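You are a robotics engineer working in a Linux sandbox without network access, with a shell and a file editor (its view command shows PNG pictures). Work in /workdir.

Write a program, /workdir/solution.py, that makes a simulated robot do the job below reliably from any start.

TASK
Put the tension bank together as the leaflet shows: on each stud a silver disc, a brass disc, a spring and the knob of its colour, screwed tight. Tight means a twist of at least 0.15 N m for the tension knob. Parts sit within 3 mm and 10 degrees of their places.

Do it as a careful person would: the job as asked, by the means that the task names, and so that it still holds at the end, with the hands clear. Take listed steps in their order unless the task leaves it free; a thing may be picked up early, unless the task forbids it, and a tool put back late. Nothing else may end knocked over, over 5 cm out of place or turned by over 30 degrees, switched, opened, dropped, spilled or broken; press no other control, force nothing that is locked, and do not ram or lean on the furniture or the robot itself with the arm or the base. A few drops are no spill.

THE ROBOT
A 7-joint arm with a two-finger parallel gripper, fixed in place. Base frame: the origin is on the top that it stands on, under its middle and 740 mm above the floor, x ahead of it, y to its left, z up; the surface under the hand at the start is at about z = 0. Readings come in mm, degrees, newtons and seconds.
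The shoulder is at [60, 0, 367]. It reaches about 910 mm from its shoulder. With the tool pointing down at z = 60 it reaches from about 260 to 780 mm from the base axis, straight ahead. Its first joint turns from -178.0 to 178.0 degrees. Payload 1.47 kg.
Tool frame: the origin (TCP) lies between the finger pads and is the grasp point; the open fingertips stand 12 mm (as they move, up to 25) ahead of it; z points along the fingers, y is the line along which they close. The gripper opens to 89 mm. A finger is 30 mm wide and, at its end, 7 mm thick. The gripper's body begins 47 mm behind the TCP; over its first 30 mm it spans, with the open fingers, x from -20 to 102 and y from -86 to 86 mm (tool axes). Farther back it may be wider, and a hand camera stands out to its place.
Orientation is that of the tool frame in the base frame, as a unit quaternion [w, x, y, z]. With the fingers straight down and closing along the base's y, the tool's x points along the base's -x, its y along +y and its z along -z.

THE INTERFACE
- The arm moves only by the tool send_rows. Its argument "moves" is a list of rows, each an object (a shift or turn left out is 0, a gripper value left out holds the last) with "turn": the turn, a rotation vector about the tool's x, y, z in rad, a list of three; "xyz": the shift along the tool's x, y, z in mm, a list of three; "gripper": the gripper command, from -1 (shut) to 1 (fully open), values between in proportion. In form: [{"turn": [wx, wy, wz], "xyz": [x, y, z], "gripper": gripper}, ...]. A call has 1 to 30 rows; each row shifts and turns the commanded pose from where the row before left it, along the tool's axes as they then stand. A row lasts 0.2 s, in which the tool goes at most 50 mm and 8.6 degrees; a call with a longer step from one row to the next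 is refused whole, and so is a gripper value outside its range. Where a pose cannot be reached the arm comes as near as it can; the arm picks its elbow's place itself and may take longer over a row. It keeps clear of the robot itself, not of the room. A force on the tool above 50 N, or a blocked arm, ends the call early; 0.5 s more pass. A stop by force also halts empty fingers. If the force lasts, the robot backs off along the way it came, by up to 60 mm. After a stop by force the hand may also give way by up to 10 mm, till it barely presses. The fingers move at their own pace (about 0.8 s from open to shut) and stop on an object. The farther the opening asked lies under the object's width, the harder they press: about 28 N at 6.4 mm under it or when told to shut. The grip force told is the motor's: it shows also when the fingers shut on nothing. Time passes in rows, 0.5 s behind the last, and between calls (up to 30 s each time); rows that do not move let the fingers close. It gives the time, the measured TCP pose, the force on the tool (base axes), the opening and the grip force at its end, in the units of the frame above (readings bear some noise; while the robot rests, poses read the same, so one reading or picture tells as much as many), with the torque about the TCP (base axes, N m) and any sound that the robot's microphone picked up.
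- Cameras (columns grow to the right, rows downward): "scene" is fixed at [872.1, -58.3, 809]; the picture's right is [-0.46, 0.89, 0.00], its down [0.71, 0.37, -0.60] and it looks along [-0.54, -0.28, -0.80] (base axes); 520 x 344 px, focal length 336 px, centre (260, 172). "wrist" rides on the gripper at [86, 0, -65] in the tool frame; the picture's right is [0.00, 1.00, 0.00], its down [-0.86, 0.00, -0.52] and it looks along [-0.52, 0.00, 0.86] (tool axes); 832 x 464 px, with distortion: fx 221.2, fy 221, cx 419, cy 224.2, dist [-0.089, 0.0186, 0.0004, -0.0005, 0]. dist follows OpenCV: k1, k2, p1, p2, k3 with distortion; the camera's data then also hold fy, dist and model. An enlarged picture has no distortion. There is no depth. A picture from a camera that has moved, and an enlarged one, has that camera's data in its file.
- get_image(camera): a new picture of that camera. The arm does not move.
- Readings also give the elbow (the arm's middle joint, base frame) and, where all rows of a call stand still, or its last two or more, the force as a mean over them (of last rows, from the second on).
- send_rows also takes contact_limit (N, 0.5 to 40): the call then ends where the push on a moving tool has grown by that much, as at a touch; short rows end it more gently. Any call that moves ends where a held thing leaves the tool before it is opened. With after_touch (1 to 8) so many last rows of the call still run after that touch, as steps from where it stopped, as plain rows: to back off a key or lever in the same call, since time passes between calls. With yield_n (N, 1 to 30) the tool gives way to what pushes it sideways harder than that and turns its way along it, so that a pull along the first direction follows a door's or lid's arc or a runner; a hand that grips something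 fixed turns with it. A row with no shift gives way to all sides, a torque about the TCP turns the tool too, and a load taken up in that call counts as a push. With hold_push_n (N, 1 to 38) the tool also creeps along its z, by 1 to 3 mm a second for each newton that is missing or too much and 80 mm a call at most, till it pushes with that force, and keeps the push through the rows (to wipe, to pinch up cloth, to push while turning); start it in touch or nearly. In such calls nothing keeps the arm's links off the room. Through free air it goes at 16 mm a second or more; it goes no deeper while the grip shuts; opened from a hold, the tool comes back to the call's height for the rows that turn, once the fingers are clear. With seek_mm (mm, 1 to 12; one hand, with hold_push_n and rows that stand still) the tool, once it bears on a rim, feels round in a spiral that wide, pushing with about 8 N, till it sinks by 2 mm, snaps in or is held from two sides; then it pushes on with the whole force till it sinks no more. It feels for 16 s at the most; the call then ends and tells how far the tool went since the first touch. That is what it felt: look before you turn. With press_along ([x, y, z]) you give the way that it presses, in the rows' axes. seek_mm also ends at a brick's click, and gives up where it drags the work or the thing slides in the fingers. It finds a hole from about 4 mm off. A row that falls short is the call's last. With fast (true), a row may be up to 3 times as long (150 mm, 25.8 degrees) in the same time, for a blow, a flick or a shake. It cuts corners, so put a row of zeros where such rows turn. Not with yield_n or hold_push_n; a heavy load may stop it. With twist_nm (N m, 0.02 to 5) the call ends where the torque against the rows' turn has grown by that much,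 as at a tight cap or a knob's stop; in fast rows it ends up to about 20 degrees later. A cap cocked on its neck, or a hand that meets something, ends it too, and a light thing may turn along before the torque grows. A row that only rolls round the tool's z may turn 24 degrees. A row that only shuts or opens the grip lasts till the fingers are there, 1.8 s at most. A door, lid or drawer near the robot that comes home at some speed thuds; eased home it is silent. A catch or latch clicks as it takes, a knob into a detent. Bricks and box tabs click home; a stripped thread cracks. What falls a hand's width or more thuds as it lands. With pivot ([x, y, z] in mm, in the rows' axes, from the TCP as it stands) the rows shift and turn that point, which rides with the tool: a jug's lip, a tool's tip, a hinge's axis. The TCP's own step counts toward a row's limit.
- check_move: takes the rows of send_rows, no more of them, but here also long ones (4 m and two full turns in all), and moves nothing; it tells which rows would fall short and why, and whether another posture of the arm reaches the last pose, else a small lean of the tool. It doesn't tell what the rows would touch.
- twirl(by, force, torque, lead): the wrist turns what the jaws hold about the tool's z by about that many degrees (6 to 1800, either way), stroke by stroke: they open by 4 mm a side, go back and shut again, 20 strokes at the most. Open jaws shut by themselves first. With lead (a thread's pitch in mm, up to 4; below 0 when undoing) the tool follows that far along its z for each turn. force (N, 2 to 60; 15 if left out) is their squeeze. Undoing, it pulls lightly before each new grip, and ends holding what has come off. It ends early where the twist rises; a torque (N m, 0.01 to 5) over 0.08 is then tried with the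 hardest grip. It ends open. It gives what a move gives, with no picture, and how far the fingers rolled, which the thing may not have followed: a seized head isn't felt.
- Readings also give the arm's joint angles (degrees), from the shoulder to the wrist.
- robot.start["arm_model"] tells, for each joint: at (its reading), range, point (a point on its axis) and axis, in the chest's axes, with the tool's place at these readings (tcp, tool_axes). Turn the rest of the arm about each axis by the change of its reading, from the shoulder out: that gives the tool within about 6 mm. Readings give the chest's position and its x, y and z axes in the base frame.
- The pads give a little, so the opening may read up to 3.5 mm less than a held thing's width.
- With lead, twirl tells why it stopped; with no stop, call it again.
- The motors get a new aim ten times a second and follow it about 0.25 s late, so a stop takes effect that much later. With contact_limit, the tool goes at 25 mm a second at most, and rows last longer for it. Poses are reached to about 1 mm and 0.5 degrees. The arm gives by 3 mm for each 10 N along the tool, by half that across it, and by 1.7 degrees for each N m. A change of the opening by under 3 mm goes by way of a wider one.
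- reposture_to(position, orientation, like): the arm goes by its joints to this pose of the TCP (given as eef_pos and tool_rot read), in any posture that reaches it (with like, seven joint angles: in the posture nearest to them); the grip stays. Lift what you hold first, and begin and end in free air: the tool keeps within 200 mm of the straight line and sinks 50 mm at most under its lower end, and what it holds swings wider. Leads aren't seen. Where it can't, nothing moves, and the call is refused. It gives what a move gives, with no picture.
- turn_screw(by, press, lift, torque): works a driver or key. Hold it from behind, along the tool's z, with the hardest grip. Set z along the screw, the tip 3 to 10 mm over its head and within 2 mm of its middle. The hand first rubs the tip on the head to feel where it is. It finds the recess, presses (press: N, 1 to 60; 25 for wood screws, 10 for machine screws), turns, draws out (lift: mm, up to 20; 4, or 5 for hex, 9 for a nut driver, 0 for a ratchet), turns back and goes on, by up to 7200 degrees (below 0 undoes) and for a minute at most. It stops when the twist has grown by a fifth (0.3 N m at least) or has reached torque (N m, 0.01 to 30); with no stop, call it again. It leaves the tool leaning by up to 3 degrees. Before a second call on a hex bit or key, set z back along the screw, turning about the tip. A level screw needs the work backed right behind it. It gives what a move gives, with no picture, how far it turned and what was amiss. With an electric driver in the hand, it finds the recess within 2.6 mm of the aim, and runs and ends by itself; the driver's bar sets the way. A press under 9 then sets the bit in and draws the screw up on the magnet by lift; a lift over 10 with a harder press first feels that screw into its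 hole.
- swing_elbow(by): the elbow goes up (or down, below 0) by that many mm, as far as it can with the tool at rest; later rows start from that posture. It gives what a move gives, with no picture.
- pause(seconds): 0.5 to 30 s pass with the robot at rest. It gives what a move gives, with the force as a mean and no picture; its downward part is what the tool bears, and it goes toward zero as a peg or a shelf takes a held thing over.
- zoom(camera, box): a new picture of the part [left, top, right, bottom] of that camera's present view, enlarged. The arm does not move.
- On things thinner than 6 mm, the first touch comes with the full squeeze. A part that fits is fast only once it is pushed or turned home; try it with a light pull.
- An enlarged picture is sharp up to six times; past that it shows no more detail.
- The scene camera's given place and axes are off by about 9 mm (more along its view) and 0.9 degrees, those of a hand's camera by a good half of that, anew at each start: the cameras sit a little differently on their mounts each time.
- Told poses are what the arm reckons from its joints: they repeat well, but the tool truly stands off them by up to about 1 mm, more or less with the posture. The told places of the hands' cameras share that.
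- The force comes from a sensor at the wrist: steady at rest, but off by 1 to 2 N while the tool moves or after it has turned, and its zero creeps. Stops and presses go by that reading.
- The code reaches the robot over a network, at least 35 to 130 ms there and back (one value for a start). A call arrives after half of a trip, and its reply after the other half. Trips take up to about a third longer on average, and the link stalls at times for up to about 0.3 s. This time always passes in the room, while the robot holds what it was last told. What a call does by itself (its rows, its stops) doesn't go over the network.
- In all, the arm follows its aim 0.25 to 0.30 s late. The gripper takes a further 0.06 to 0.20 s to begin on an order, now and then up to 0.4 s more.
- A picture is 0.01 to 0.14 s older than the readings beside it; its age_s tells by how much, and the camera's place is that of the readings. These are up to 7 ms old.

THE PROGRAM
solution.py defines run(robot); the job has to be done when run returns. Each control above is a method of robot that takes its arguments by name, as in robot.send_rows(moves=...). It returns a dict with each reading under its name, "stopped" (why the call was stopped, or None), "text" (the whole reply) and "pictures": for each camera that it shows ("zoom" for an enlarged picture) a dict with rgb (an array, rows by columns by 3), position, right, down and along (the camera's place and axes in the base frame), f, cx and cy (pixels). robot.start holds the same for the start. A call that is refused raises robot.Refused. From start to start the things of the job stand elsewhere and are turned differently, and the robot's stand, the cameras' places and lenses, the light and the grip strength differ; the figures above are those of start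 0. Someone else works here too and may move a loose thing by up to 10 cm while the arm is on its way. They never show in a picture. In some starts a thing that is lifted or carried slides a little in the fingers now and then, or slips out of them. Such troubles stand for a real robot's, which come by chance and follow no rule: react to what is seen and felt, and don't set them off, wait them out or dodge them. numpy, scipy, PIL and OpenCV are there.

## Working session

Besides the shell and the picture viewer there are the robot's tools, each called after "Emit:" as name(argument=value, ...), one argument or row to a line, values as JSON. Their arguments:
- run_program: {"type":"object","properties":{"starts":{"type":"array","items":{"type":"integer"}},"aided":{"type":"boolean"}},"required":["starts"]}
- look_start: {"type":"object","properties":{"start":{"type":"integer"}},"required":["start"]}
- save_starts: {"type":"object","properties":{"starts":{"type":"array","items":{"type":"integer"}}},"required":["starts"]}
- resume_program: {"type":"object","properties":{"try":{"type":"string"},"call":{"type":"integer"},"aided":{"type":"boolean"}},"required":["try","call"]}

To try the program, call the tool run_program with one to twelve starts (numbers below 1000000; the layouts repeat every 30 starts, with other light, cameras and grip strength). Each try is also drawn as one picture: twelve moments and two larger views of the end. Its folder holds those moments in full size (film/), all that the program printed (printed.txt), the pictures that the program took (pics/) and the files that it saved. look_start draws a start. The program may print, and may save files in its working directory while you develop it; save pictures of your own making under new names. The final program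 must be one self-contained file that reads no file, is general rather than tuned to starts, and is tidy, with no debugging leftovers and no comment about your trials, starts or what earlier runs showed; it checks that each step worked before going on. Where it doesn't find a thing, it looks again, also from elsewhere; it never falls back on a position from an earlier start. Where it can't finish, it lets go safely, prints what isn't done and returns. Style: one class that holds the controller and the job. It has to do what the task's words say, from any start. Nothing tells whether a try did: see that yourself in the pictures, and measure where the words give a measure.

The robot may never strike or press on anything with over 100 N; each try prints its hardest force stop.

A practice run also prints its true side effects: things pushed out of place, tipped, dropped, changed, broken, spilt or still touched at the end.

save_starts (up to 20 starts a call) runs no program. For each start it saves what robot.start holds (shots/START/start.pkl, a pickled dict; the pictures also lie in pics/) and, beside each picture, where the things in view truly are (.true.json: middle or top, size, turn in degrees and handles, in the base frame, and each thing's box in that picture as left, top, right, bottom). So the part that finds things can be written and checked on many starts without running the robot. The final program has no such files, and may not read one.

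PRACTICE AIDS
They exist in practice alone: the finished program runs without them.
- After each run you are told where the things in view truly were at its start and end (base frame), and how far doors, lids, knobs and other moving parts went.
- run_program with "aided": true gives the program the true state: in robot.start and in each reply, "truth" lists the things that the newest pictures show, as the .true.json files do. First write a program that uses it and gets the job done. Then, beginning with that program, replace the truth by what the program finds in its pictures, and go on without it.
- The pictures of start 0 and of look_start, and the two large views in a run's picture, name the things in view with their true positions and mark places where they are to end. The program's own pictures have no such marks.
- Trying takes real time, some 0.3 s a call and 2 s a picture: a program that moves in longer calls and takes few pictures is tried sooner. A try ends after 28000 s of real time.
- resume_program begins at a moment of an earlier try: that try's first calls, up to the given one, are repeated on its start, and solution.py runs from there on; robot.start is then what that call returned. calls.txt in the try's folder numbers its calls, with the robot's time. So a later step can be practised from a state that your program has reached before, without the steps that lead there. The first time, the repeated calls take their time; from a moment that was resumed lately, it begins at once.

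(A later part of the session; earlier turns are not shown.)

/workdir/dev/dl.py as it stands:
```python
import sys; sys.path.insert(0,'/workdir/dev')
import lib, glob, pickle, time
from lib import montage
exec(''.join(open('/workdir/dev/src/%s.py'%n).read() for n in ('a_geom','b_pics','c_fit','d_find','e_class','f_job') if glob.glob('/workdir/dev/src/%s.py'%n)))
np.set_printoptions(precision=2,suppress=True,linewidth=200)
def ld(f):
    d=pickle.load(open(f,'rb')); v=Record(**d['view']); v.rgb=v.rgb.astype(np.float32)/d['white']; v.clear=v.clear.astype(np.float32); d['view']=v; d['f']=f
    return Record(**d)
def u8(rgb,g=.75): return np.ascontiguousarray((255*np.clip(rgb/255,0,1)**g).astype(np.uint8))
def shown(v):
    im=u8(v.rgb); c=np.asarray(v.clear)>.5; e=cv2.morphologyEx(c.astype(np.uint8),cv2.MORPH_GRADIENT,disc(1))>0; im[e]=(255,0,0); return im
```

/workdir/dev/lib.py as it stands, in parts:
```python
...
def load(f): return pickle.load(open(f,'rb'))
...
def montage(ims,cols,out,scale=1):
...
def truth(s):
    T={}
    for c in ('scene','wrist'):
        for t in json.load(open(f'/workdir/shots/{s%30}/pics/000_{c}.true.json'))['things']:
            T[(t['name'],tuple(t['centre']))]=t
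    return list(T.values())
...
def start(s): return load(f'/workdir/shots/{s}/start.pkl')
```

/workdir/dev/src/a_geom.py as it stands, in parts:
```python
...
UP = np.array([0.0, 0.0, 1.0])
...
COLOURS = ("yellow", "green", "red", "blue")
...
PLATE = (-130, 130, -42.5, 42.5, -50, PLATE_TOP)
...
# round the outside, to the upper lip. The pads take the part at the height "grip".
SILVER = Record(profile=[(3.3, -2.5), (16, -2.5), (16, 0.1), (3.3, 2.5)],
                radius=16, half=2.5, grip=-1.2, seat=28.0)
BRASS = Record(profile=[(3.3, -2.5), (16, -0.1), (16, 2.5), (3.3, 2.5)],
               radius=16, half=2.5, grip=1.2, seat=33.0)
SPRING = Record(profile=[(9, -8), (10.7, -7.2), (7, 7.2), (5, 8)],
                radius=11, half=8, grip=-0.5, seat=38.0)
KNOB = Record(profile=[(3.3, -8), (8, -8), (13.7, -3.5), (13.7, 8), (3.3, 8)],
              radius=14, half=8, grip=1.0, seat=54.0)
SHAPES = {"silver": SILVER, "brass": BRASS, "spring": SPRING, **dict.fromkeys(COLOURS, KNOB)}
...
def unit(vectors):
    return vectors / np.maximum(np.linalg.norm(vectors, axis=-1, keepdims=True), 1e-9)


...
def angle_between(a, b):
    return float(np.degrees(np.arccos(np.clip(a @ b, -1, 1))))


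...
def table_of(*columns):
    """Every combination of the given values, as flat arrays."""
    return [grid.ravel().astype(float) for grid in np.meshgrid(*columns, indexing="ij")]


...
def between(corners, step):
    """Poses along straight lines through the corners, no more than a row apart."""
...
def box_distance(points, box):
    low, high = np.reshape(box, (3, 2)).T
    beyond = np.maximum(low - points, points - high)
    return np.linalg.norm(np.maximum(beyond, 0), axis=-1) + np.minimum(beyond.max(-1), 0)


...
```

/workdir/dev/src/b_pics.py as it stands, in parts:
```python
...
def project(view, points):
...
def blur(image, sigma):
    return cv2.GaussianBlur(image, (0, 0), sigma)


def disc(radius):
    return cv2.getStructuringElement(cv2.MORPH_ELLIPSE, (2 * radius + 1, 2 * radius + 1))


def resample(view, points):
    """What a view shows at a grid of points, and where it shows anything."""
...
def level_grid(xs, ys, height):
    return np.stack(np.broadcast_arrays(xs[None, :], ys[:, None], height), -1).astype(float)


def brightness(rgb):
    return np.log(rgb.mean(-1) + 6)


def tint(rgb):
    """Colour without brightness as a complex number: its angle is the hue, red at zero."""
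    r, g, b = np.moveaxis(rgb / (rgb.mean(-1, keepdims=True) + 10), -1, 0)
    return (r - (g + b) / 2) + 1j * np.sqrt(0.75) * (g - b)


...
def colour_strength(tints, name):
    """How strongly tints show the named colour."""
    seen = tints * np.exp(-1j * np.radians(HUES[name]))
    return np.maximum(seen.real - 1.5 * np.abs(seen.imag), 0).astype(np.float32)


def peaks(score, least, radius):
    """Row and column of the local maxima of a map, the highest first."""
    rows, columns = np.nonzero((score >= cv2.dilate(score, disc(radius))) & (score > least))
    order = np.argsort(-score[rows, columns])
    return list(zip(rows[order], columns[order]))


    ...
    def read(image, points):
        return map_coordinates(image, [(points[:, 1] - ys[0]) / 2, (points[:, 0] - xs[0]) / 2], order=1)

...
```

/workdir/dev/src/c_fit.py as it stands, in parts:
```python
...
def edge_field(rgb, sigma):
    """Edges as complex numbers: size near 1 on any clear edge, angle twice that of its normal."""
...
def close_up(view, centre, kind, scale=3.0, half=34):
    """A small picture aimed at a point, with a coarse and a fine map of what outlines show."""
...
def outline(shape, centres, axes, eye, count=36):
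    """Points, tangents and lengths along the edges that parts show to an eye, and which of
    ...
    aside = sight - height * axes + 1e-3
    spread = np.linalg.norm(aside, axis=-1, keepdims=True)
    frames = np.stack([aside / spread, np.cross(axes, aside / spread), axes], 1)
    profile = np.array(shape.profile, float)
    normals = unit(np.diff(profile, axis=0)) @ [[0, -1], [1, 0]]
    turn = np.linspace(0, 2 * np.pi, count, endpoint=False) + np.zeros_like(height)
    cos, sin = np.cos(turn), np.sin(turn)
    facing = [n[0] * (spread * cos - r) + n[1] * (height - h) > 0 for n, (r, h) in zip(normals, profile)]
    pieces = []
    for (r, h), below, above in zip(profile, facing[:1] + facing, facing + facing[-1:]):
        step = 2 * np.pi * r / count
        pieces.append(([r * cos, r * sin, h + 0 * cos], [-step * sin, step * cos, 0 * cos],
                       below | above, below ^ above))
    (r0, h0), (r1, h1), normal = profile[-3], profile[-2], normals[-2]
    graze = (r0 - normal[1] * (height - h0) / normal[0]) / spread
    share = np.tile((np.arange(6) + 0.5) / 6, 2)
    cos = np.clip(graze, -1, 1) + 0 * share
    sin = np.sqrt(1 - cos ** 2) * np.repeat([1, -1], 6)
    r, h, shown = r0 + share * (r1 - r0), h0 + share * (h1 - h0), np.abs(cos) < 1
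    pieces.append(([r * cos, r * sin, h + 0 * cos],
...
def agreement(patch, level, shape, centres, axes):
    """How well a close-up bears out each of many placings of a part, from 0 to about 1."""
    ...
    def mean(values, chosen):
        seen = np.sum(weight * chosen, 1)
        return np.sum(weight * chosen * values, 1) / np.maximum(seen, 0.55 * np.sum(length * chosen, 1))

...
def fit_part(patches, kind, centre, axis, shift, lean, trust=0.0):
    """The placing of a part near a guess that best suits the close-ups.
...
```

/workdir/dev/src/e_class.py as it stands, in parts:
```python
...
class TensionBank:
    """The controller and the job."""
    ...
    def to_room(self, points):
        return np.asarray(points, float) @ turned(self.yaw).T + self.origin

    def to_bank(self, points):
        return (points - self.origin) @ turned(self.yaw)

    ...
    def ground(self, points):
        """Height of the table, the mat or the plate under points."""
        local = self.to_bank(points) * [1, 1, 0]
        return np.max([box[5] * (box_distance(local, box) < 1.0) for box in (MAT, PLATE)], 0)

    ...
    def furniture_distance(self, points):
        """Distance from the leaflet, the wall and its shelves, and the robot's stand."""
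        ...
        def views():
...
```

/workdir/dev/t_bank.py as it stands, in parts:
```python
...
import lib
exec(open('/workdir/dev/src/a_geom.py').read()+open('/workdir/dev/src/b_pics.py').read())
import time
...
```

View /workdir/dev/m.png

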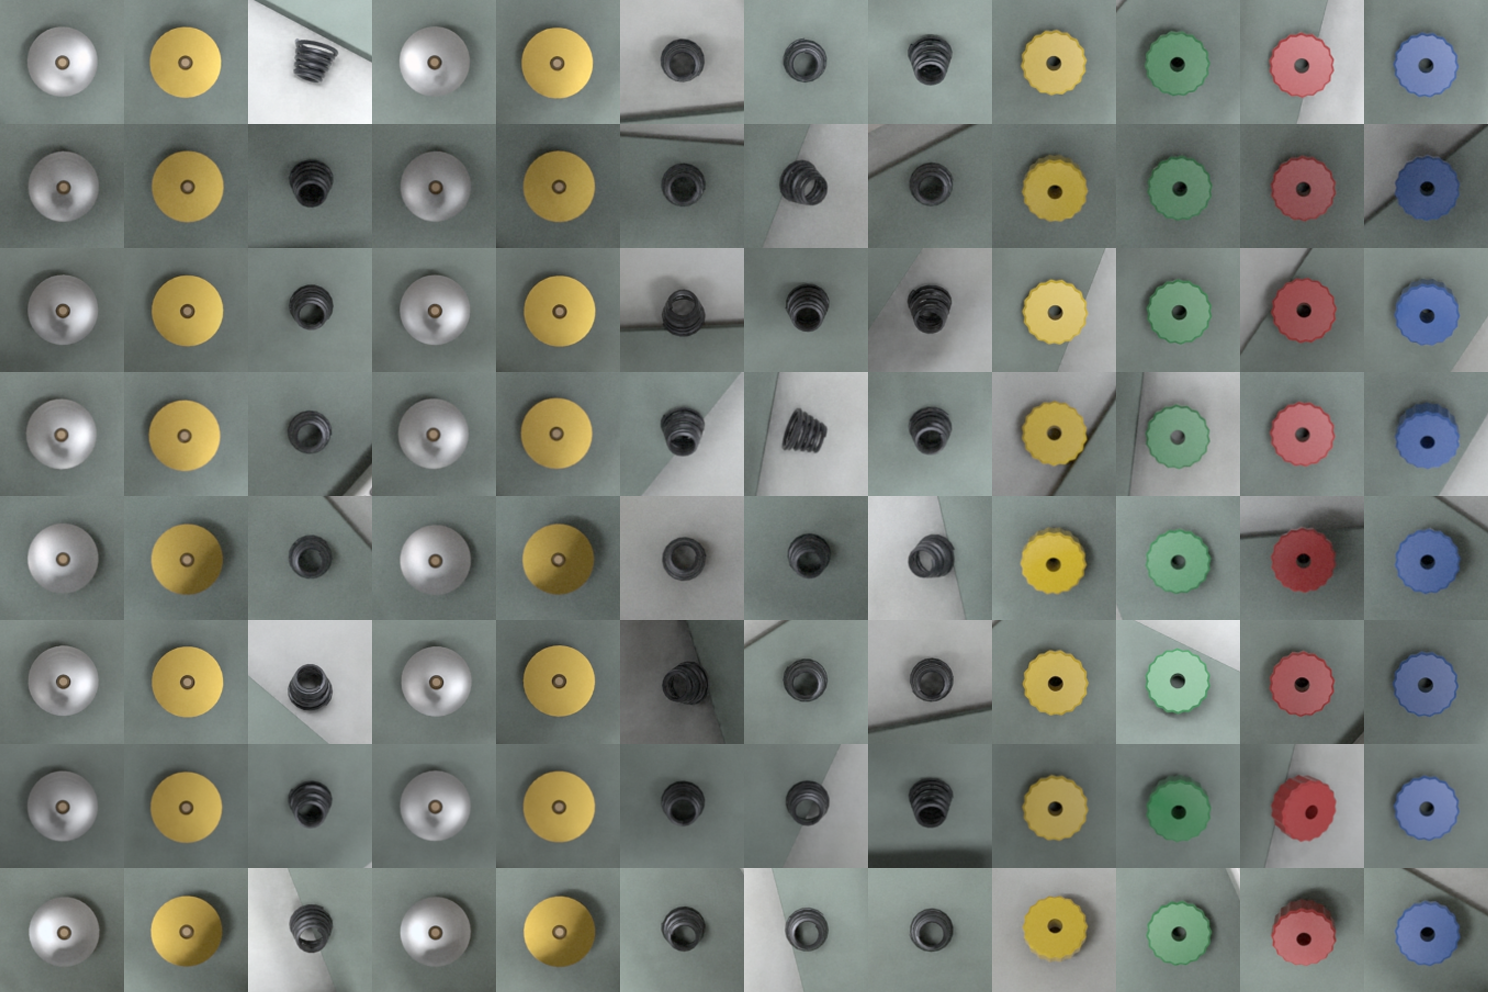

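```bash
cd /workdir; cat > dev/src/d_find.py <<'EOF'
def directions():
    """Ways that a part's axis may point: straight up, straight down, and rings between."""
    tilts, turns = np.radians(table_of([28, 60, 90, 105, 148], np.arange(0, 360, 22.5)))
    return np.vstack([UP, -UP, np.column_stack([np.sin(tilts) * np.cos(turns), np.sin(tilts) * np.sin(turns),
                                                np.cos(tilts)])])


def stands_above(shape, axes):
    """How high a part's middle is over its lowest point."""
    radii, heights = np.array(shape.profile, float).T
    upness = axes[..., 2:]
    return np.max(radii * np.sqrt(np.maximum(1 - upness ** 2, 0)) - heights * upness, -1)


def locate(views, kind, near, floor, slack=4.0):
    """The place and axis of a part that the first view shows near a point, however it lies."""
    shape, eye = SHAPES[kind], views[0].origin
    patches = [close_up(view, near, kind) for view in views]
    shifts = np.column_stack(table_of(np.arange(-slack, slack + 1, 2), np.arange(-slack, slack + 1, 2), [0]))
    seeds = []
    for axis in directions():
        height = floor + stands_above(shape, axis)
        centres = eye + (near - eye) * (height - eye[2]) / (near[2] - eye[2]) + shifts
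        scores = np.mean([agreement(p, 0, shape, centres, np.tile(axis, (len(shifts), 1))) for p in patches], 0)
        seeds.append((scores.max(), centres[scores.argmax()], axis))
    chosen = seeds[:2]
    for seed in sorted(seeds[2:], key=lambda seed: -seed[0]):
        if len(chosen) < 6 and all(angle_between(seed[2], other[2]) > 35 for other in chosen[2:]):
            chosen.append(seed)
    fits = [fit_part(patches, kind, centre, axis, (1.5, 1.5, 3), 3 if abs(axis[2]) == 1 else 9)
            for _, centre, axis in chosen]
    return max(fits, key=lambda fit: fit.score + 0.03 * (fit.axis[2] > 0.98)), fits


EOF
cat > dev/t_fit.py <<'EOF'
exec(open('/workdir/dev/dl.py').read())
def kind_of(d):
    n=d.tag
    if 'lower' in n: return 'silver'
    if 'upper' in n: return 'brass'
    if 'spring' in n: return 'spring'
    p=close_up(d.view,d.centre,'silver',1.0,9); t=tint(p.rgb)
    return max(COLOURS,key=lambda c:colour_strength(t,c).mean())
def tr(d):
    T=[t for t in d.truth if t['name']==d.tag[2:]]
    return min(T,key=lambda t:np.linalg.norm(np.array(t['centre'])-d.centre))
def draw(patch,fit):
    im=u8(patch.rgb,.7); P,T,s,sil=outline(SHAPES[fit.kind],fit.centre[None],fit.axis[None],patch.origin)
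    for u in project(patch,P[0][s[0]]): im[int(round(u[1]))%len(im),int(round(u[0]))%len(im)]=(255,0,255)
    return im[30:-30,30:-30]
def pairs(pat='runs/01[12]_*'):
    for r in sorted(glob.glob(pat)):
        D=[ld(f) for f in sorted(glob.glob(r+'/v*.pkl'))]
        for a,b in zip(D,D[1:]+[D[0]]):
            if a.tag.startswith('A'): yield a,(b if b.tag.startswith('B') and tr(b)['centre']==tr(a)['centre'] else None)
def one(ab):
    a,b=ab; rng=np.random.default_rng(1); k=kind_of(a); t=tr(a); c=np.array(t['centre'],float)
    if np.linalg.norm(c-a.centre)>3: return None
    floor=16 if k in('silver','brass') else 8 if c[2]>15 else 0
    near=c+[*rng.normal(0,1.5,2),0]; t0=time.time(); out=[]
    for V in ([a.view],[a.view,b.view] if b else None):
        if V is None: out.append(None); continue
        f,fits=locate(V,k,near,floor); other=max(g.score for g in fits if angle_between(g.axis,f.axis)>15)
        out.append((f,other,f.centre-c,angle_between(f.axis,UP),t.get('tilt',0),draw(close_up(V[-1],near,k),f)))
    return k,a.f[9:],out,time.time()-t0
if __name__=='__main__':
    from multiprocessing import Pool
    cv2.setNumThreads(1)
    with Pool(2) as p: R=[r for r in p.imap(one,pairs()) if r]
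    pickle.dump(R,open('/tmp/fit.pkl','wb'))
    for j,nm in enumerate(('A','AB')):
      for k in ('silver','brass','spring','knob'):
        S=[(r[1],r[2][j]) for r in R if (r[0]==k or k=='knob' and r[0] in COLOURS) and r[2][j]]
        E=np.array([[*o[2],o[3]-o[4],o[0].score,o[0].score-o[1]] for _,o in S])
        print(nm,k,len(S),'median',np.median(E,0),'mad',1.48*np.median(abs(E-np.median(E,0)),0),'min score/margin',E[:,4:].min(0))
        for (f,o),e in zip(S,E):
            if abs(e[3])>7 or np.hypot(*e[:2])>2 or abs(e[2])>(4,2)[j]: print('    ',f,e,o[4])
    print('time',np.mean([r[3] for r in R]))
    montage([r[2][1][5] for r in R if r[2][1]][:60],10,'dev/m.png',1)
EOF
export OMP_NUM_THREADS=1 OPENBLAS_NUM_THREADS=1; time python3 dev/t_fit.py
```

```text
A silver 18 median [ 0.26 -0.29 -0.81  1.96  0.78  0.03] mad [0.52 0.3  0.81 1.49 0.03 0.04] min score/margin [ 0.51 -0.03]
     start29/v016.pkl [-1.06  3.14  5.82  9.89  0.51  0.01] 0
     start39/v016.pkl [  0.24  -0.42  -3.72 176.71   0.76   0.3 ] 0
     start55/v022.pkl [  0.41  -0.21  -2.79 176.05   0.8    0.05] 0
     start56/v016.pkl [  2.78   0.33  12.98 161.95   0.56   0.04] 0
     start56/v022.pkl [ 2.82 -1.39 -0.75 10.6   0.53 -0.03] 0
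A brass 18 median [-0.02 -0.39 -0.43  2.16  0.88  0.01] mad [0.48 0.38 0.29 1.01 0.01 0.  ] min score/margin [0.86 0.  ]
A spring 36 median [-0.49 -1.46 -6.37  2.37  0.62  0.04] mad [1.19 1.68 2.21 2.19 0.03 0.05] min score/margin [ 0.55 -0.02]
     start29/v020.pkl [ 0.21 -3.13 -5.13  1.31  0.64  0.16] 0
     start29/v025.pkl [-0.72 -1.97 -6.23  1.92  0.62  0.04] 0
     start29/v027.pkl [ 0.87 -1.46 -4.27  0.78  0.6   0.05] 0
     start29/v029.pkl [-3.7  -4.27 -6.4   1.49  0.61  0.08] 0
     start32/v020.pkl [  3.68   8.25 -19.93  -1.45   0.61   0.18] 101
     start32/v025.pkl [-0.23 -1.11 -6.79  3.87  0.67 -0.01] 0
     start32/v026.pkl [-0.72  0.56 -7.55  3.29  0.61  0.  ] 0
     start32/v028.pkl [-1.56 -1.6  -2.44  0.91  0.62  0.06] 0
     start35/v020.pkl [ 0.14 -2.08 -3.48  2.96  0.65  0.14] 0
     start35/v026.pkl [ 0.67 -1.51 -4.36  4.44  0.59  0.03] 0
     start35/v027.pkl [-0.74 -0.61 -7.51  5.12  0.66  0.1 ] 32
     start35/v029.pkl [ 0.46 -1.01 -5.62  2.64  0.59  0.02] 0
     start39/v020.pkl [-0.47 -1.49 -4.27  2.    0.63  0.04] 0
     start39/v025.pkl [ 0.47 -0.87 -8.38  6.59  0.58  0.08] 29
     start39/v026.pkl [ 0.9  -3.57 -6.07  3.38  0.63  0.11] 0
     start39/v028.pkl [-4.9  -2.89 -5.85  9.18  0.63  0.06] 0
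     start44/v020.pkl [-0.56  0.2  -5.25  1.01  0.58  0.01] 0
     start44/v025.pkl [-4.3   0.77 -5.57  1.15  0.61  0.14] 0
     start44/v027.pkl [ -0.64   0.89 -10.71 -22.2    0.62   0.19] 101
     start44/v029.pkl [-3.03 -0.61 -6.81  0.38  0.62  0.11] 0
     start48/v020.pkl [ -0.44   0.24 -19.21 172.48   0.6    0.04] 0
     start48/v026.pkl [ 0.75 -1.47 -4.78  7.69  0.62 -0.01] 0
     start48/v027.pkl [-2.8  -0.38 -6.07  2.09  0.58  0.01] 0
     start48/v029.pkl [-1.57 -0.14 -7.83  0.96  0.62  0.09] 26
     start53/v020.pkl [-0.5  -2.65 -8.93  3.15  0.63  0.04] 0
     start53/v024.pkl [ 0.42 -0.64 -8.81  0.66  0.55  0.01] 27
     start53/v025.pkl [  0.08   0.95 -17.45 171.51   0.69   0.04] 0
     start53/v027.pkl [ -0.78   0.04 -19.38 169.64   0.7    0.03] 0
     start55/v020.pkl [-3.43 -4.   -9.06  3.63  0.6   0.03] 0
     start55/v025.pkl [ 1.07 -2.02 -6.8   4.69  0.6   0.01] 0
     start55/v027.pkl [-1.63 -1.41 -6.34  1.01  0.66  0.06] 0
     start55/v029.pkl [ 0.08 -2.4  -3.52  1.6   0.7   0.16] 0
     start56/v020.pkl [-0.5  -3.31 -4.84  0.69  0.63  0.12] 0
     start56/v026.pkl [-0.85 -2.8  -5.82  1.42  0.65  0.05] 0
     start56/v028.pkl [ -0.39  -3.23 -23.97 170.12   0.65   0.03] 0
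     start56/v030.pkl [-0.19 -1.59 -7.18  4.    0.65 -0.02] 0
A knob 36 median [ 0.16 -0.32  2.7   4.39  0.7   0.11] mad [0.31 0.63 1.21 2.61 0.07 0.03] min score/margin [ 0.5  -0.01]
     start29/v033.pkl [ 0.39 -0.6   4.88  4.41  0.5   0.07] 0
     start29/v035.pkl [-1.11 -0.85 -5.42  1.79  0.74  0.33] 90
     start29/v036.pkl [ 0.37 -0.17  4.52  3.11  0.67  0.11] 0
     start35/v034.pkl [ 0.06 -0.52  4.03  3.81  0.73  0.12] 0
     start44/v033.pkl [ 0.23 -0.13  2.47  7.18  0.72  0.12] 0
     start53/v030.pkl [ 0.21 -0.02  4.73  1.52  0.53  0.08] 0
     start53/v033.pkl [0.18 0.13 4.25 2.86 0.67 0.1 ] 0
     start55/v034.pkl [  0.23  -1.28   2.76 -25.58   0.67  -0.01] 33
     start55/v036.pkl [-0.41 -0.15  3.9   7.31  0.65  0.1 ] 0
     start56/v032.pkl [ 1.14  0.09 -0.37 10.14  0.73  0.13] 0
AB silver 18 median [ 0.2  -0.34 -0.94  2.75  0.63  0.04] mad [0.38 0.27 0.33 0.69 0.02 0.01] min score/margin [0.5  0.01]
     start44/v022.pkl [-0.34  0.3  -2.29  2.68  0.62  0.05] 0
AB brass 13 median [-0.24 -0.26 -0.87  0.79  0.79  0.03] mad [0.46 0.64 0.42 0.48 0.05 0.01] min score/margin [0.66 0.01]
     start44/v018.pkl [-0.63  0.68 -2.03  0.86  0.79  0.03] 0
AB spring 24 median [-0.19 -0.66 -0.9   3.72  0.55  0.11] mad [0.82 0.52 0.86 3.03 0.05 0.04] min score/margin [0.49 0.  ]
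     start29/v029.pkl [-1.33 -2.19 -1.77  4.21  0.56  0.13] 0
     start39/v028.pkl [-1.66 -0.91 -0.79  7.15  0.59  0.  ] 0
     start44/v027.pkl [ 0.12  0.42 -2.1   2.21  0.49  0.16] 101
     start55/v020.pkl [-0.13 -0.71 -0.12  9.83  0.51  0.13] 0
AB knob 23 median [-0.05 -0.34 -0.52  3.49  0.64  0.11] mad [0.39 0.4  0.32 0.49 0.07 0.01] min score/margin [0.49 0.08]
time 0.921360746577934
real	0m51.958s
user	1m40.381s
sys	0m1.264s
```

```bash
cd /workdir; cat > dev/t_shape.py <<'EOF'
exec(open('/workdir/dev/t_fit.py').read().split("if __name__")[0])
from scipy.optimize import minimize
D={}
for a,b in pairs():
    t=tr(a); k=kind_of(a); c=np.array(t['centre'],float)
    if b is None or t.get('tilt',0)>2 or np.linalg.norm(c-a.centre)>3: continue
    if k in('silver','brass'): c[2]=18.5
    P=[close_up(v,c,k) for v in (a.view,b.view)]
    D.setdefault('knob' if k in COLOURS else k,[]).append([k,c,P])
forms={'silver':(lambda x:[(x[0],-2.5),(x[1],x[2]),(x[1],x[3]),(x[0],x[4])],[3.3,16,-2.5,.1,2.5]),
'brass':(lambda x:[(x[0],-2.5),(x[1],x[2]),(x[1],x[3]),(x[0],x[4])],[3.3,16,-.1,2.5,2.5]),
'spring':(lambda x:[(9,-8),(x[0],x[1]),(x[2],x[3]),(x[4],x[5])],[10.4,-7,6.8,7.2,5,7.5]),
'knob':(lambda x:[(3.3,-8),(8,-8),(x[0],x[1]),(x[0],x[2]),(x[3],x[4])],[13.7,-3.5,8,3.3,8])}
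for n,(form,x) in forms.items():
    x=np.array(x,float)
    for it in range(3):
        for d in D[n]:
            SHAPES[d[0]].profile=form(x); d[1]=fit_part(d[2],d[0],d[1],UP,(.8,.8,0),0).centre
        def cost(x): return -np.mean([agreement(p,1,Record(profile=form(x)),d[1][None],UP[None])[0] for d in D[n] for p in d[2]])
        for rep in range(2):
          for i in range(len(x)):
            g=np.arange(-.6,.61,.1); e=np.eye(len(x))[i]; x=x+e*g[np.argmin([cost(x+e*s) for s in g])]
        print(n,x,-cost(x))
EOF
export OMP_NUM_THREADS=1 OPENBLAS_NUM_THREADS=1; time python3 dev/t_shape.py
```

```text
silver [ 3.2 16.  -2.6  0.3  2.2] 0.5939258201473248
silver [ 3.2 16.  -2.6  0.3  2.2] 0.5946953445662869
silver [ 3.2 16.  -2.6  0.3  2.2] 0.594669493338633
brass [ 3.2 16.  -0.6  2.5  2.5] 0.7524120194699164
brass [ 3.2 16.  -0.6  2.4  2.5] 0.7534442475716254
brass [ 3.2 16.  -0.6  2.4  2.5] 0.7541172471099913
spring [10.3 -7.7  6.8  7.3  5.4  7.9] 0.5862904134228758
spring [10.3 -7.8  6.7  7.3  5.4  7.9] 0.5915626507767242
spring [10.4 -7.8  6.7  7.3  5.4  7.9] 0.5929784998138119
knob [14.  -2.9  7.1  3.2  8.1] 0.6140475950741436
knob [14.  -3.1  7.   3.2  8. ] 0.6240521188236945
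knob [14.1 -2.9  6.8  3.2  7.9] 0.6285739036247248
real	0m50.717s
user	0m49.568s
sys	0m0.570s
```

View /workdir/dev/m.png

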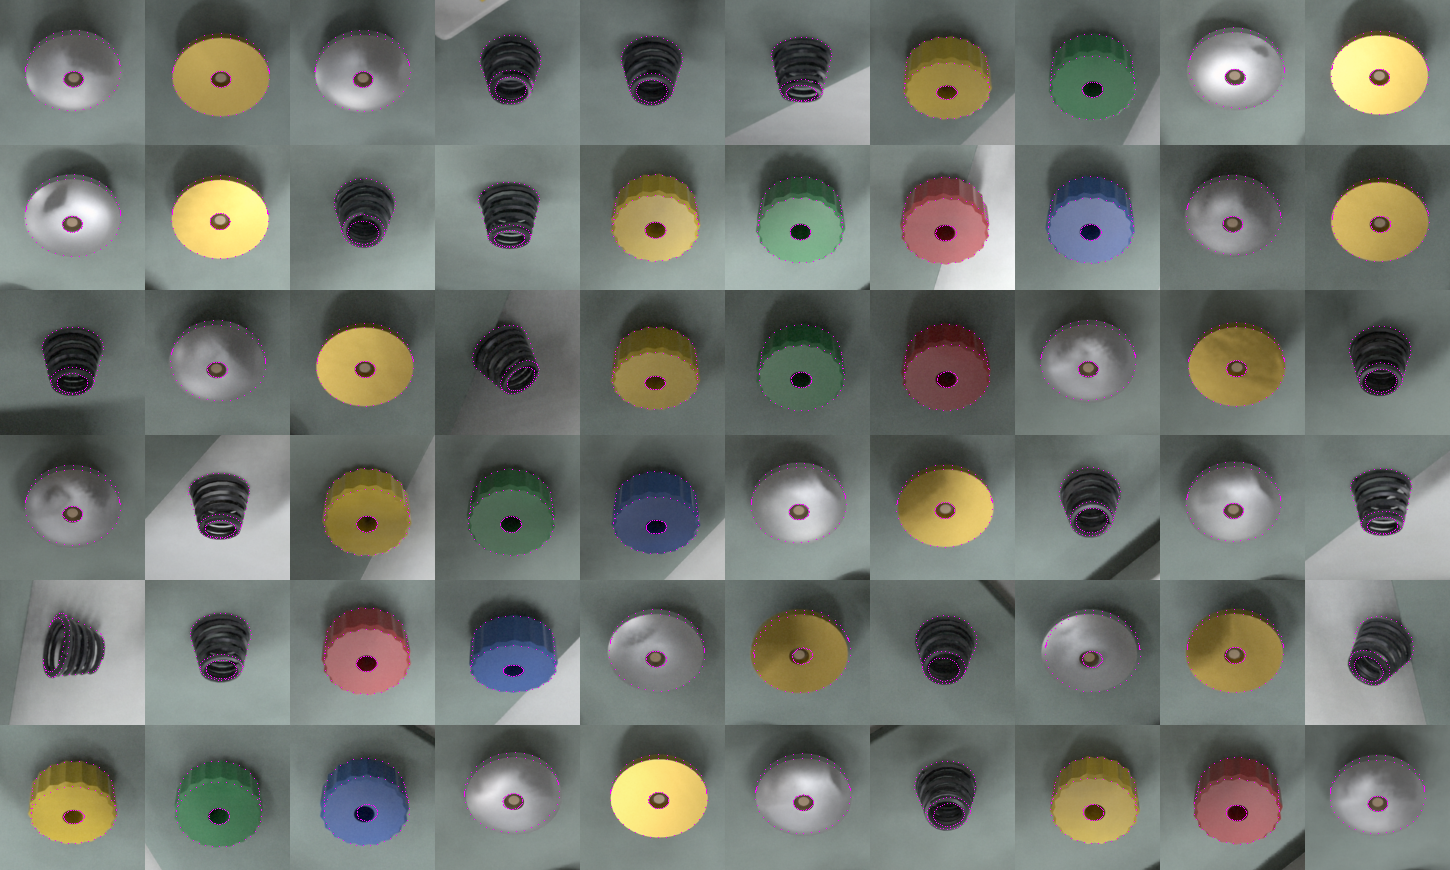

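```bash
cd /workdir; python3 - <<'EOF'
import re
def sub(f,a,b):
    s=open(f).read(); assert s.count(a)==1,(f,a,s.count(a)); open(f,'w').write(s.replace(a,b))
g='dev/src/a_geom.py'
sub(g,"[(3.3, -2.5), (16, -2.5), (16, 0.1), (3.3, 2.5)]","[(3.2, -2.5), (16, -2.5), (16, 0.4), (3.2, 2.4)]")
sub(g,"[(3.3, -2.5), (16, -0.1), (16, 2.5), (3.3, 2.5)]","[(3.2, -2.4), (16, -0.5), (16, 2.5), (3.2, 2.5)]")
sub(g,"[(9, -8), (10.7, -7.2), (7, 7.2), (5, 8)]","[(9, -8), (10.4, -7.7), (6.7, 7.3), (5.4, 7.9)]")
sub(g,"[(3.3, -8), (8, -8), (13.7, -3.5), (13.7, 8), (3.3, 8)]","[(3.2, -8), (8, -8), (14, -3), (14, 7), (3.2, 8)]")
c='dev/src/c_fit.py'
sub(c,"""    pieces = []
""","""    pieces, step = [], 2 * np.pi * shape.radius / count
""")
sub(c,"""        step = 2 * np.pi * r / count
""","")
sub('dev/src/d_find.py',"fit.score + 0.03 * (fit.axis[2] > 0.98)","fit.score + (0.03 if len(views) > 1 else 0.08) * (fit.axis[2] > 0.98)")
EOF
cat > dev/sub.py <<'EOF'
import glob
def sub(f,a,b):
    f=glob.glob('/workdir/dev/src/%s*.py'%f)[0]
    s=open(f).read(); assert s.count(a)==1,(f,a,s.count(a)); open(f,'w').write(s.replace(a,b))
EOF
export OMP_NUM_THREADS=1 OPENBLAS_NUM_THREADS=1; time python3 dev/t_fit.py
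```

```text
A silver 18 median [ 0.21 -0.29 -0.97  1.13  0.8   0.02] mad [0.42 0.25 0.43 0.46 0.01 0.01] min score/margin [0.77 0.  ]
A brass 18 median [ 0.05 -0.36 -0.16  1.54  0.87  0.  ] mad [0.55 0.39 0.46 0.69 0.01 0.01] min score/margin [ 0.81 -0.01]
A spring 36 median [ 0.04 -0.46 -0.55  1.43  0.62  0.04] mad [0.53 0.74 1.16 0.87 0.04 0.03] min score/margin [ 0.54 -0.04]
     start29/v029.pkl [-2.28 -2.9  -3.49  1.56  0.62  0.06] 0
     start32/v020.pkl [ 2.01  2.84 -8.14  0.46  0.58  0.16] 101
     start39/v028.pkl [-2.47 -1.23 -1.75  4.29  0.61  0.02] 0
     start44/v025.pkl [-2.    0.19 -2.04  1.05  0.63  0.05] 0
     start44/v027.pkl [  0.4    0.57  -3.73 -13.93   0.59   0.16] 101
     start53/v024.pkl [  0.07  -0.9  -10.89 121.45   0.56   0.02] 27
     start55/v020.pkl [-2.63 -3.1  -6.41  2.05  0.57  0.02] 0
A knob 36 median [-0.25 -0.51  0.33  2.42  0.76  0.15] mad [0.33 0.42 0.8  1.44 0.06 0.02] min score/margin [0.6 0.1]
AB silver 18 median [ 0.21 -0.31 -0.74  1.71  0.68  0.08] mad [0.35 0.24 0.32 1.12 0.03 0.01] min score/margin [0.54 0.04]
AB brass 13 median [-0.18 -0.27 -0.81  0.8   0.79  0.06] mad [0.42 0.66 0.48 0.54 0.03 0.03] min score/margin [0.64 0.02]
     start44/v018.pkl [-0.65  0.66 -2.04  0.8   0.78  0.07] 0
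AB spring 24 median [-0.01 -0.51 -0.06  1.02  0.6   0.14] mad [0.39 0.54 0.54 0.74 0.04 0.05] min score/margin [0.53 0.04]
     start29/v029.pkl [-0.99 -1.85 -1.23  2.13  0.6   0.15] 0
AB knob 23 median [-0.24 -0.42 -0.28  1.13  0.72  0.19] mad [0.31 0.38 0.26 0.91 0.07 0.03] min score/margin [0.56 0.11]
time 1.0123744386213798
real	0m56.920s
user	1m50.120s
sys	0m1.301s
```

```bash
cd /workdir; python3 - <<'EOF'
exec(open('dev/sub.py').read())
sub('d_find',"0.98)), fits\n","0.98))\n")
EOF
sed -i 's/f,fits=locate(V,k,near,floor); other=.*/f=locate(V,k,near,floor); other=0/' dev/t_fit.py
cat >> dev/src/d_find.py <<'EOF'
def likely_spots(rgb, clear):
    """Kind, row and column of what looks like a part in a plan view of 1 mm to the pixel."""
    background = cv2.medianBlur(np.clip(rgb, 0, 255).astype(np.uint8), 61).astype(np.float32)
    tints = tint(rgb) - tint(background)
    colours = {name: blur(np.minimum(colour_strength(tints, name), 0.5) * clear, 7) for name in COLOURS}
    offsets = level_grid(np.arange(-22.0, 23), np.arange(-22.0, 23), 0.0) @ [1, 1j, 0]
    ring = np.exp(-(np.abs(offsets) - 16) ** 2 / 2)
    ring = ring / ring.sum() * np.exp(2j * np.angle(offsets))
    edges = edge_field(rgb, 1.3) * clear
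    rims = cv2.filter2D(edges.real, -1, ring.real) + cv2.filter2D(edges.imag, -1, ring.imag)
    dark = np.clip(brightness(background) - brightness(rgb), 0, 1) * clear
    dark = cv2.morphologyEx(cv2.morphologyEx(dark, cv2.MORPH_CLOSE, disc(4)), cv2.MORPH_OPEN, disc(5))
    spots = [(name, *peak, colours[name][peak]) for name in COLOURS for peak in peaks(colours[name], 0.09, 14)]
    spots += [("silver", *peak, rims[peak]) for peak in peaks(rims, 0.22, 14)]
    dark = blur(dark, 5)
    return spots + [("spring", *peak, dark[peak]) for peak in peaks(dark, 0.2, 12)]


EOF
cat > dev/t_det.py <<'EOF'
exec(open('/workdir/dev/dl.py').read())
def bank(d,s):
    c=TensionBank(Record(start=lib.start(s%30))); c.origin,c.yaw=d.origin,d.yaw; return c
def one(f):
    d=ld(f); s=int(f.split('start')[1].split('/')[0]); c=bank(d,s); v=d.view
    if not (d.tag=='scan' or d.tag[0]=='A' and int(f[-7:-4])%3==0): return []
    grid=c.to_room(level_grid(np.arange(-460.,460),np.arange(-380.,300),17.))
    rgb,clear=resample(v,grid); steep=unit(v.origin-grid)[...,2]>np.cos(np.radians(50))
    inner=cv2.erode(clear.astype(np.uint8),disc(15))>0
    T=[t for t in lib.truth(s) if any(k in t['name'] for k in('disc','spring','knob'))]
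    T=[t for t in T if not any(np.allclose(t['centre'],u['centre'],atol=2) for u in d.truth)]*0+[t for t in d.truth if any(k in t['name'] for k in('disc','spring','knob'))]
    def vis(p):
        ray=np.linspace(p,v.origin,40)[:-2]
        return c.furniture_distance(ray).min()>5
    out=[]; got=set()
    for k,r,cc,val in likely_spots(rgb,clear):
        p=grid[r,cc]
        if not(steep[r,cc] and inner[r,cc] and vis(p)): continue
        if box_distance(c.to_bank(p),PLATE)<-5 : name='plate'
        else: name='none'
        for i,t in enumerate(T):
            q=np.array(t['centre']); q=v.origin+(q-v.origin)*(17-v.origin[2])/(q[2]-v.origin[2])
            if np.linalg.norm(q-p)<11: name=t['name']; got.add((i,k))
        fl=16 if k=='silver' else float(c.ground(p))
        sc=locate([v],k,p,fl).score; sb=locate([v],'brass',p,16).score if k in('yellow','silver') else 0
        out.append((d.tag[0],k,name,val,sc,sb,f,u8(rgb[max(r-30,0):r+30,max(cc-30,0):cc+30])))
    for i,t in enumerate(T):
        q=np.array(t['centre']); q=v.origin+(q-v.origin)*(17-v.origin[2])/(q[2]-v.origin[2]); l=c.to_bank(q); r,cc=int(l[1]+380),int(l[0]+460)
        want={'lower tension disc':['silver'],'upper tension disc':['yellow'],'cone spring':['spring'],'tension knob':COLOURS}[t['name']]
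        if steep[r,cc] and inner[r,cc] and vis(q) and not any((i,k) in got for k in want): out.append((d.tag[0],'MISS',t['name'],0,0,0,f,u8(rgb[max(r-30,0):r+30,max(cc-30,0):cc+30])))
    return out
if __name__=='__main__':
    from multiprocessing import Pool
    cv2.setNumThreads(1)
    with Pool(2) as p: R=sum(p.map(one,sorted(glob.glob('runs/01[12]_*/v*.pkl')),4),[])
    pickle.dump(R,open('/tmp/det.pkl','wb'))
    for key in sorted({r[:3] for r in R}):
        S=np.array([r[3:6] for r in R if r[:3]==key]); print(key,len(S),'val',np.percentile(S[:,0],[0,50,100]),'fit',np.percentile(S[:,1],[0,50,100]),'-brass',np.percentile(S[:,1]-S[:,2],[0,50,100]) if S[:,2].any() else '')
    montage([r[7] for r in R if r[1]=='MISS' or r[2]=='none'][:120],20,'dev/m.png',1.2)
EOF
export OMP_NUM_THREADS=1 OPENBLAS_NUM_THREADS=1; time python3 dev/t_det.py
```

```text
('A', 'blue', 'none') 1 val [0.1 0.1 0.1] fit [0.25 0.25 0.25] -brass 
('A', 'blue', 'plate') 1 val [0.3 0.3 0.3] fit [0.6 0.6 0.6] -brass 
('A', 'blue', 'tension knob') 8 val [0.2  0.25 0.34] fit [0.71 0.72 0.78] -brass 
('A', 'green', 'plate') 1 val [0.3 0.3 0.3] fit [0.57 0.57 0.57] -brass 
('A', 'green', 'tension knob') 8 val [0.13 0.22 0.45] fit [0.59 0.64 0.68] -brass 
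('A', 'red', 'tension knob') 2 val [0.42 0.44 0.46] fit [0.78 0.78 0.78] -brass 
('A', 'silver', 'cone spring') 2 val [0.23 0.23 0.23] fit [0.25 0.28 0.32] -brass [0.1  0.11 0.11]
('A', 'silver', 'lower tension disc') 7 val [0.43 0.48 0.52] fit [0.36 0.76 0.79] -brass [0.14 0.32 0.37]
('A', 'silver', 'none') 3 val [0.23 0.31 0.32] fit [0.22 0.42 0.6 ] -brass [0.09 0.09 0.54]
('A', 'silver', 'plate') 5 val [0.23 0.25 0.26] fit [0.2  0.58 0.73] -brass [0.07 0.2  0.26]
('A', 'silver', 'tension knob') 23 val [0.34 0.46 0.59] fit [0.31 0.55 0.65] -brass [-0.14  0.2   0.27]
('A', 'silver', 'upper tension disc') 46 val [0.59 0.64 0.7 ] fit [0.63 0.76 0.86] -brass [-0.15 -0.03  0.17]
('A', 'spring', 'cone spring') 13 val [0.79 0.86 0.9 ] fit [0.55 0.64 0.69] -brass 
('A', 'spring', 'none') 35 val [0.21 0.3  0.52] fit [0.12 0.24 0.35] -brass 
('A', 'spring', 'plate') 3 val [0.34 0.35 0.4 ] fit [0.34 0.38 0.4 ] -brass 
('A', 'spring', 'tension knob') 3 val [0.23 0.24 0.27] fit [0.23 0.25 0.29] -brass 
('A', 'spring', 'upper tension disc') 3 val [0.22 0.37 0.38] fit [0.23 0.24 0.24] -brass 
('A', 'yellow', 'none') 3 val [0.12 0.14 0.16] fit [0.31 0.37 0.42] -brass [-0.08 -0.06 -0.02]
('A', 'yellow', 'plate') 1 val [0.31 0.31 0.31] fit [0.68 0.68 0.68] -brass [0.05 0.05 0.05]
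('A', 'yellow', 'tension knob') 6 val [0.35 0.42 0.45] fit [0.76 0.8  0.82] -brass [0.08 0.14 0.24]
('A', 'yellow', 'upper tension disc') 48 val [0.3  0.43 0.46] fit [0.34 0.57 0.73] -brass [-0.28 -0.17 -0.08]
('s', 'MISS', 'tension knob') 2 val [0. 0. 0.] fit [0. 0. 0.] -brass 
('s', 'MISS', 'upper tension disc') 1 val [0. 0. 0.] fit [0. 0. 0.] -brass 
('s', 'blue', 'none') 9 val [0.09 0.12 0.25] fit [0.24 0.31 0.48] -brass 
('s', 'blue', 'plate') 31 val [0.1  0.26 0.29] fit [0.41 0.57 0.64] -brass 
('s', 'blue', 'tension knob') 24 val [0.23 0.43 0.46] fit [0.59 0.69 0.83] -brass 
('s', 'green', 'none') 5 val [0.22 0.23 0.25] fit [0.44 0.45 0.47] -brass 
('s', 'green', 'plate') 35 val [0.18 0.23 0.29] fit [0.44 0.55 0.67] -brass 
('s', 'green', 'tension knob') 33 val [0.15 0.39 0.45] fit [0.43 0.6  0.7 ] -brass 
('s', 'red', 'none') 5 val [0.27 0.28 0.28] fit [0.48 0.5  0.52] -brass 
('s', 'red', 'plate') 36 val [0.26 0.29 0.31] fit [0.48 0.59 0.74] -brass 
('s', 'red', 'tension knob') 20 val [0.39 0.46 0.48] fit [0.66 0.75 0.84] -brass 
('s', 'silver', 'cone spring') 60 val [0.22 0.24 0.32] fit [0.28 0.38 0.48] -brass [0.06 0.15 0.23]
('s', 'silver', 'lower tension disc') 104 val [0.28 0.43 0.58] fit [0.35 0.59 0.81] -brass [-0.01  0.25  0.34]
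('s', 'silver', 'none') 16 val [0.22 0.24 0.29] fit [0.16 0.25 0.67] -brass [0.02 0.14 0.27]
('s', 'silver', 'plate') 107 val [0.22 0.23 0.28] fit [0.16 0.51 0.78] -brass [-0.22  0.19  0.57]
('s', 'silver', 'tension knob') 104 val [0.32 0.5  0.68] fit [0.36 0.59 0.83] -brass [-0.05  0.2   0.32]
('s', 'silver', 'upper tension disc') 85 val [0.6  0.7  0.78] fit [0.43 0.63 0.89] -brass [-0.2  -0.06  0.43]
('s', 'spring', 'cone spring') 117 val [0.56 0.86 0.93] fit [0.5  0.64 0.8 ] -brass 
('s', 'spring', 'none') 224 val [0.2  0.27 0.88] fit [0.17 0.31 0.47] -brass 
('s', 'spring', 'plate') 64 val [0.2  0.29 0.51] fit [0.32 0.48 0.51] -brass 
('s', 'spring', 'tension knob') 17 val [0.21 0.29 0.92] fit [0.19 0.3  0.47] -brass 
('s', 'spring', 'upper tension disc') 39 val [0.21 0.4  0.51] fit [0.21 0.27 0.34] -brass 
('s', 'yellow', 'none') 6 val [0.1  0.2  0.27] fit [0.33 0.44 0.5 ] -brass [-0.12  0.    0.02]
('s', 'yellow', 'plate') 32 val [0.1  0.27 0.3 ] fit [0.3  0.57 0.66] -brass [-0.16  0.06  0.16]
('s', 'yellow', 'tension knob') 27 val [0.31 0.46 0.48] fit [0.64 0.72 0.84] -brass [-0.05  0.07  0.23]
('s', 'yellow', 'upper tension disc') 86 val [0.16 0.45 0.47] fit [0.39 0.6  0.75] -brass [-0.19 -0.06  0.02]
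real	5m50.395s
user	11m29.651s
sys	0m1.753s
```

```bash
cd /workdir; python3 -c "
exec(open('dev/dl.py').read())
R=pickle.load(open('/tmp/det.pkl','rb'))
S=[r for r in R if r[1]=='MISS' or (r[2] in('none',) and r[3]>{'spring':.42,'silver':.26}.get(r[1],.12))]
S+=sorted([r for r in R if r[1]=='silver' and r[2].startswith('lower')],key=lambda r:r[4])[:8]
ims=[]
for r in S:
    im=cv2.resize(r[7],None,fx=2,fy=2,interpolation=cv2.INTER_CUBIC); cv2.putText(im,'%s %s %.2f'%(r[0],r[1][:4],r[3]),(0,10),0,.4,(255,0,0)); cv2.putText(im,r[6][14:-4],(0,115),0,.4,(255,0,0)); ims.append(im)
montage(ims,12,'dev/m.png')
"
```

```text
(no output)
```

View /workdir/dev/m.png

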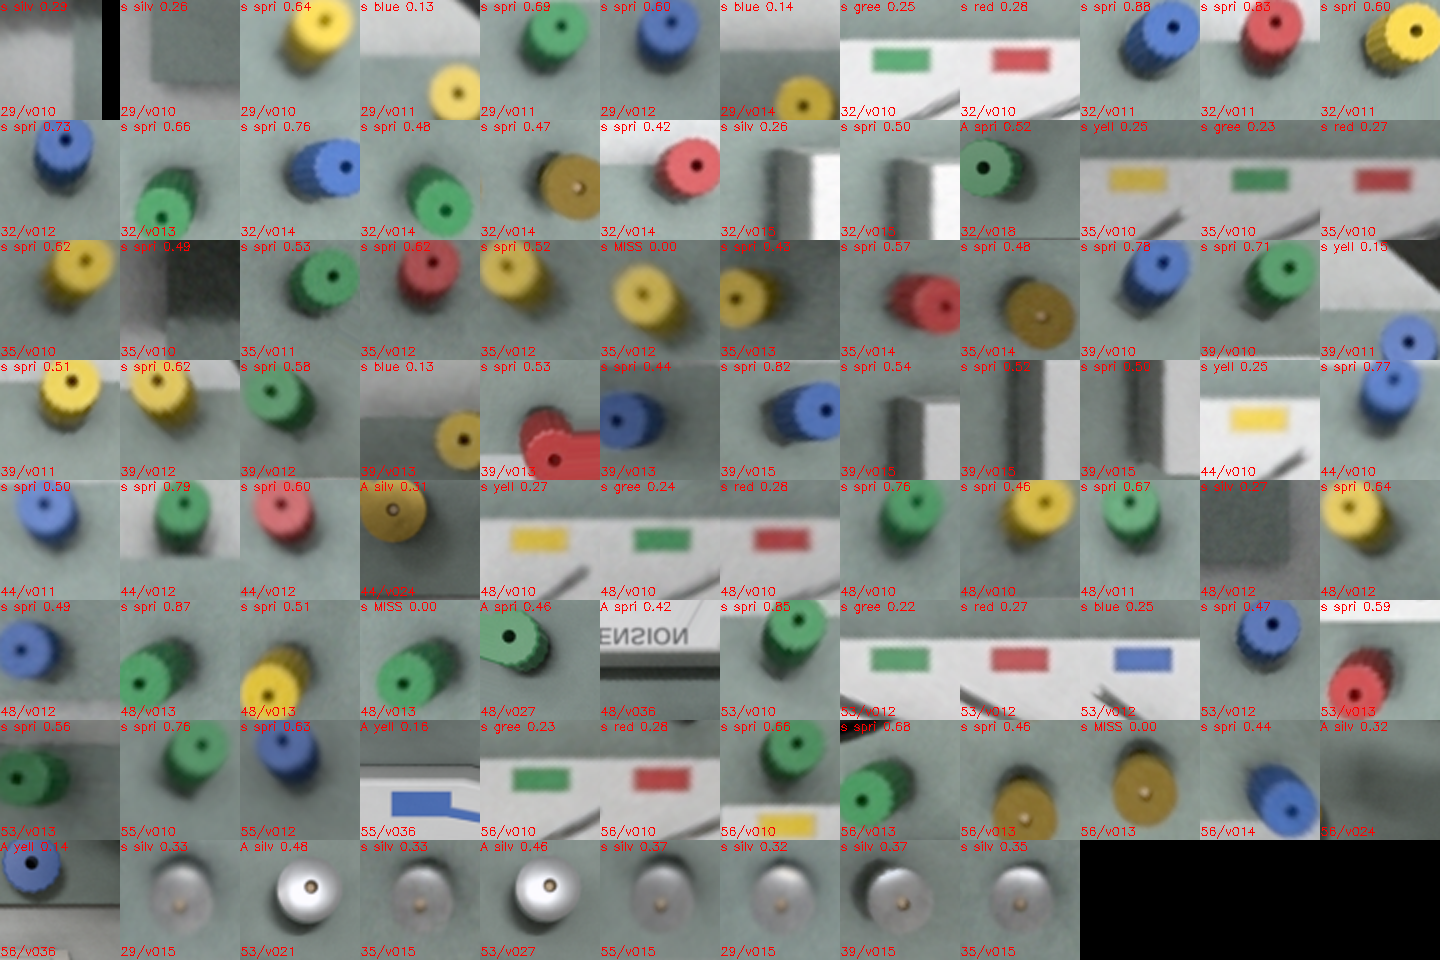

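```bash
cd /workdir; grep -E "feel|twirl|yaw" runs/010_start21/log.txt | cut -c1-330; grep -n "knob\|turn" runs/009_start21/printed.txt | head; tail -3 runs/009_start21/calls.txt | cut -c1-200
```

```text
feel 1 [-0.01, -0.02, 0.1] [-0.2, 0.5, 0.2] 27.1 21.2 71.0 None mean force: [-0.19, 0.37, 0.31]
feel 1 [0.04, -0.01, 0.15] [-1.8, 2.1, -0.2] 27.1 21.8 72.4 None mean force: [-1.6, 1.8, 0.16]
feel 1 [-0.18, 0.05, 0.13] [0.6, 2.5, 0.0] 27.1 22.8 74.3 -44.0 mean force: [-0.6, 1.65, 0.19]
feel 1 [-0.02, -0.08, 0.11] [-0.8, 0.5, 0.1] 27.1 22.1 75.8 None mean force: [-0.28, 0.73, 0.31]
feel 1 [-0.06, -0.04, 0.15] [0.4, 1.4, -0.2] 27.1 21.9 77.4 None mean force: [-0.31, 0.69, 0.21]
feel 1 [-0.17, 0.03, 0.25] [-0.4, -0.1, 0.9] 27.1 22.3 79.9 -48.0 mean force: [-0.31, 0.46, 0.35]
feel 1 [-0.05, -0.11, 0.19] [0.7, 1.3, -0.1] 27.1 22.2 81.4 None mean force: [0.0, 0.41, 0.29]
feel 1 [-0.07, 0.0, 0.26] [-2.8, 1.6, 1.3] 27.6 22.1 82.9 None mean force: [-1.52, 1.52, 0.22]
feel 1 [-0.09, -0.04, 0.22] [-1.4, 0.4, 0.9] 27.6 22.3 84.5 -51.0 mean force: [-0.74, 1.42, 0.46]
twirl 0.30 t 316.9 p [411.6, 336.2, 85.3] rv [0.012, 0.924, -0.382, 0.009] F [0.3, 0.2, 0.1] T [-0.05, 0.05, -0.01] w 41.2 ff 0.2 q [52, 29, -7, 124, 4, 29, 87] st the twist at the wrist rose to the torque asked for mean force: [0.2, 0.23, -0.01] | fingers rolled: 30.0 | strokes: 2 | stopped: the twist at the wrist rose to the t
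{'name': 'tension knob', 'centre': [413.0, 335.0, 62.0], 'yaw': -58.0, 'tilt': 0, 'foot_top_z': [54.0, 70.0]}
twirl 0.45 t 325.9 p [412.6, 336.0, 85.4] rv [-0.003, -0.387, 0.922, -0.017] F [-0.2, 0.5, -0.3] T [-0.11, -0.03, 0.0] w 41.2 ff 0.1 q [70, 32, -25, 123, 22, 31, 164] st None mean force: [-0.33, 0.35, -0.32] | fingers rolled: 90.0 | strokes: 2
{'name': 'tension knob', 'centre': [413.0, 335.0, 62.0], 'yaw': -59.0, 'tilt': 0, 'foot_top_z': [54.0, 70.0]}
twirl 0.70 t 347.9 p [411.9, 334.7, 85.8] rv [-0.008, -0.615, 0.788, -0.016] F [-0.5, 0.8, -0.7] T [-0.15, -0.07, 0.0] w 41.2 ff 0.0 q [64, 30, -19, 123, 16, 30, 138] st None mean force: [-0.28, 0.97, -0.53] | fingers rolled: 90.0 | strokes: 2
{'name': 'tension knob', 'centre': [413.0, 335.0, 62.0], 'yaw': -60.0, 'tilt': 0, 'foot_top_z': [54.0, 70.0]}
104 285.9 s send_rows
105 287.2 s send_rows
106 287.3 s zoom
```

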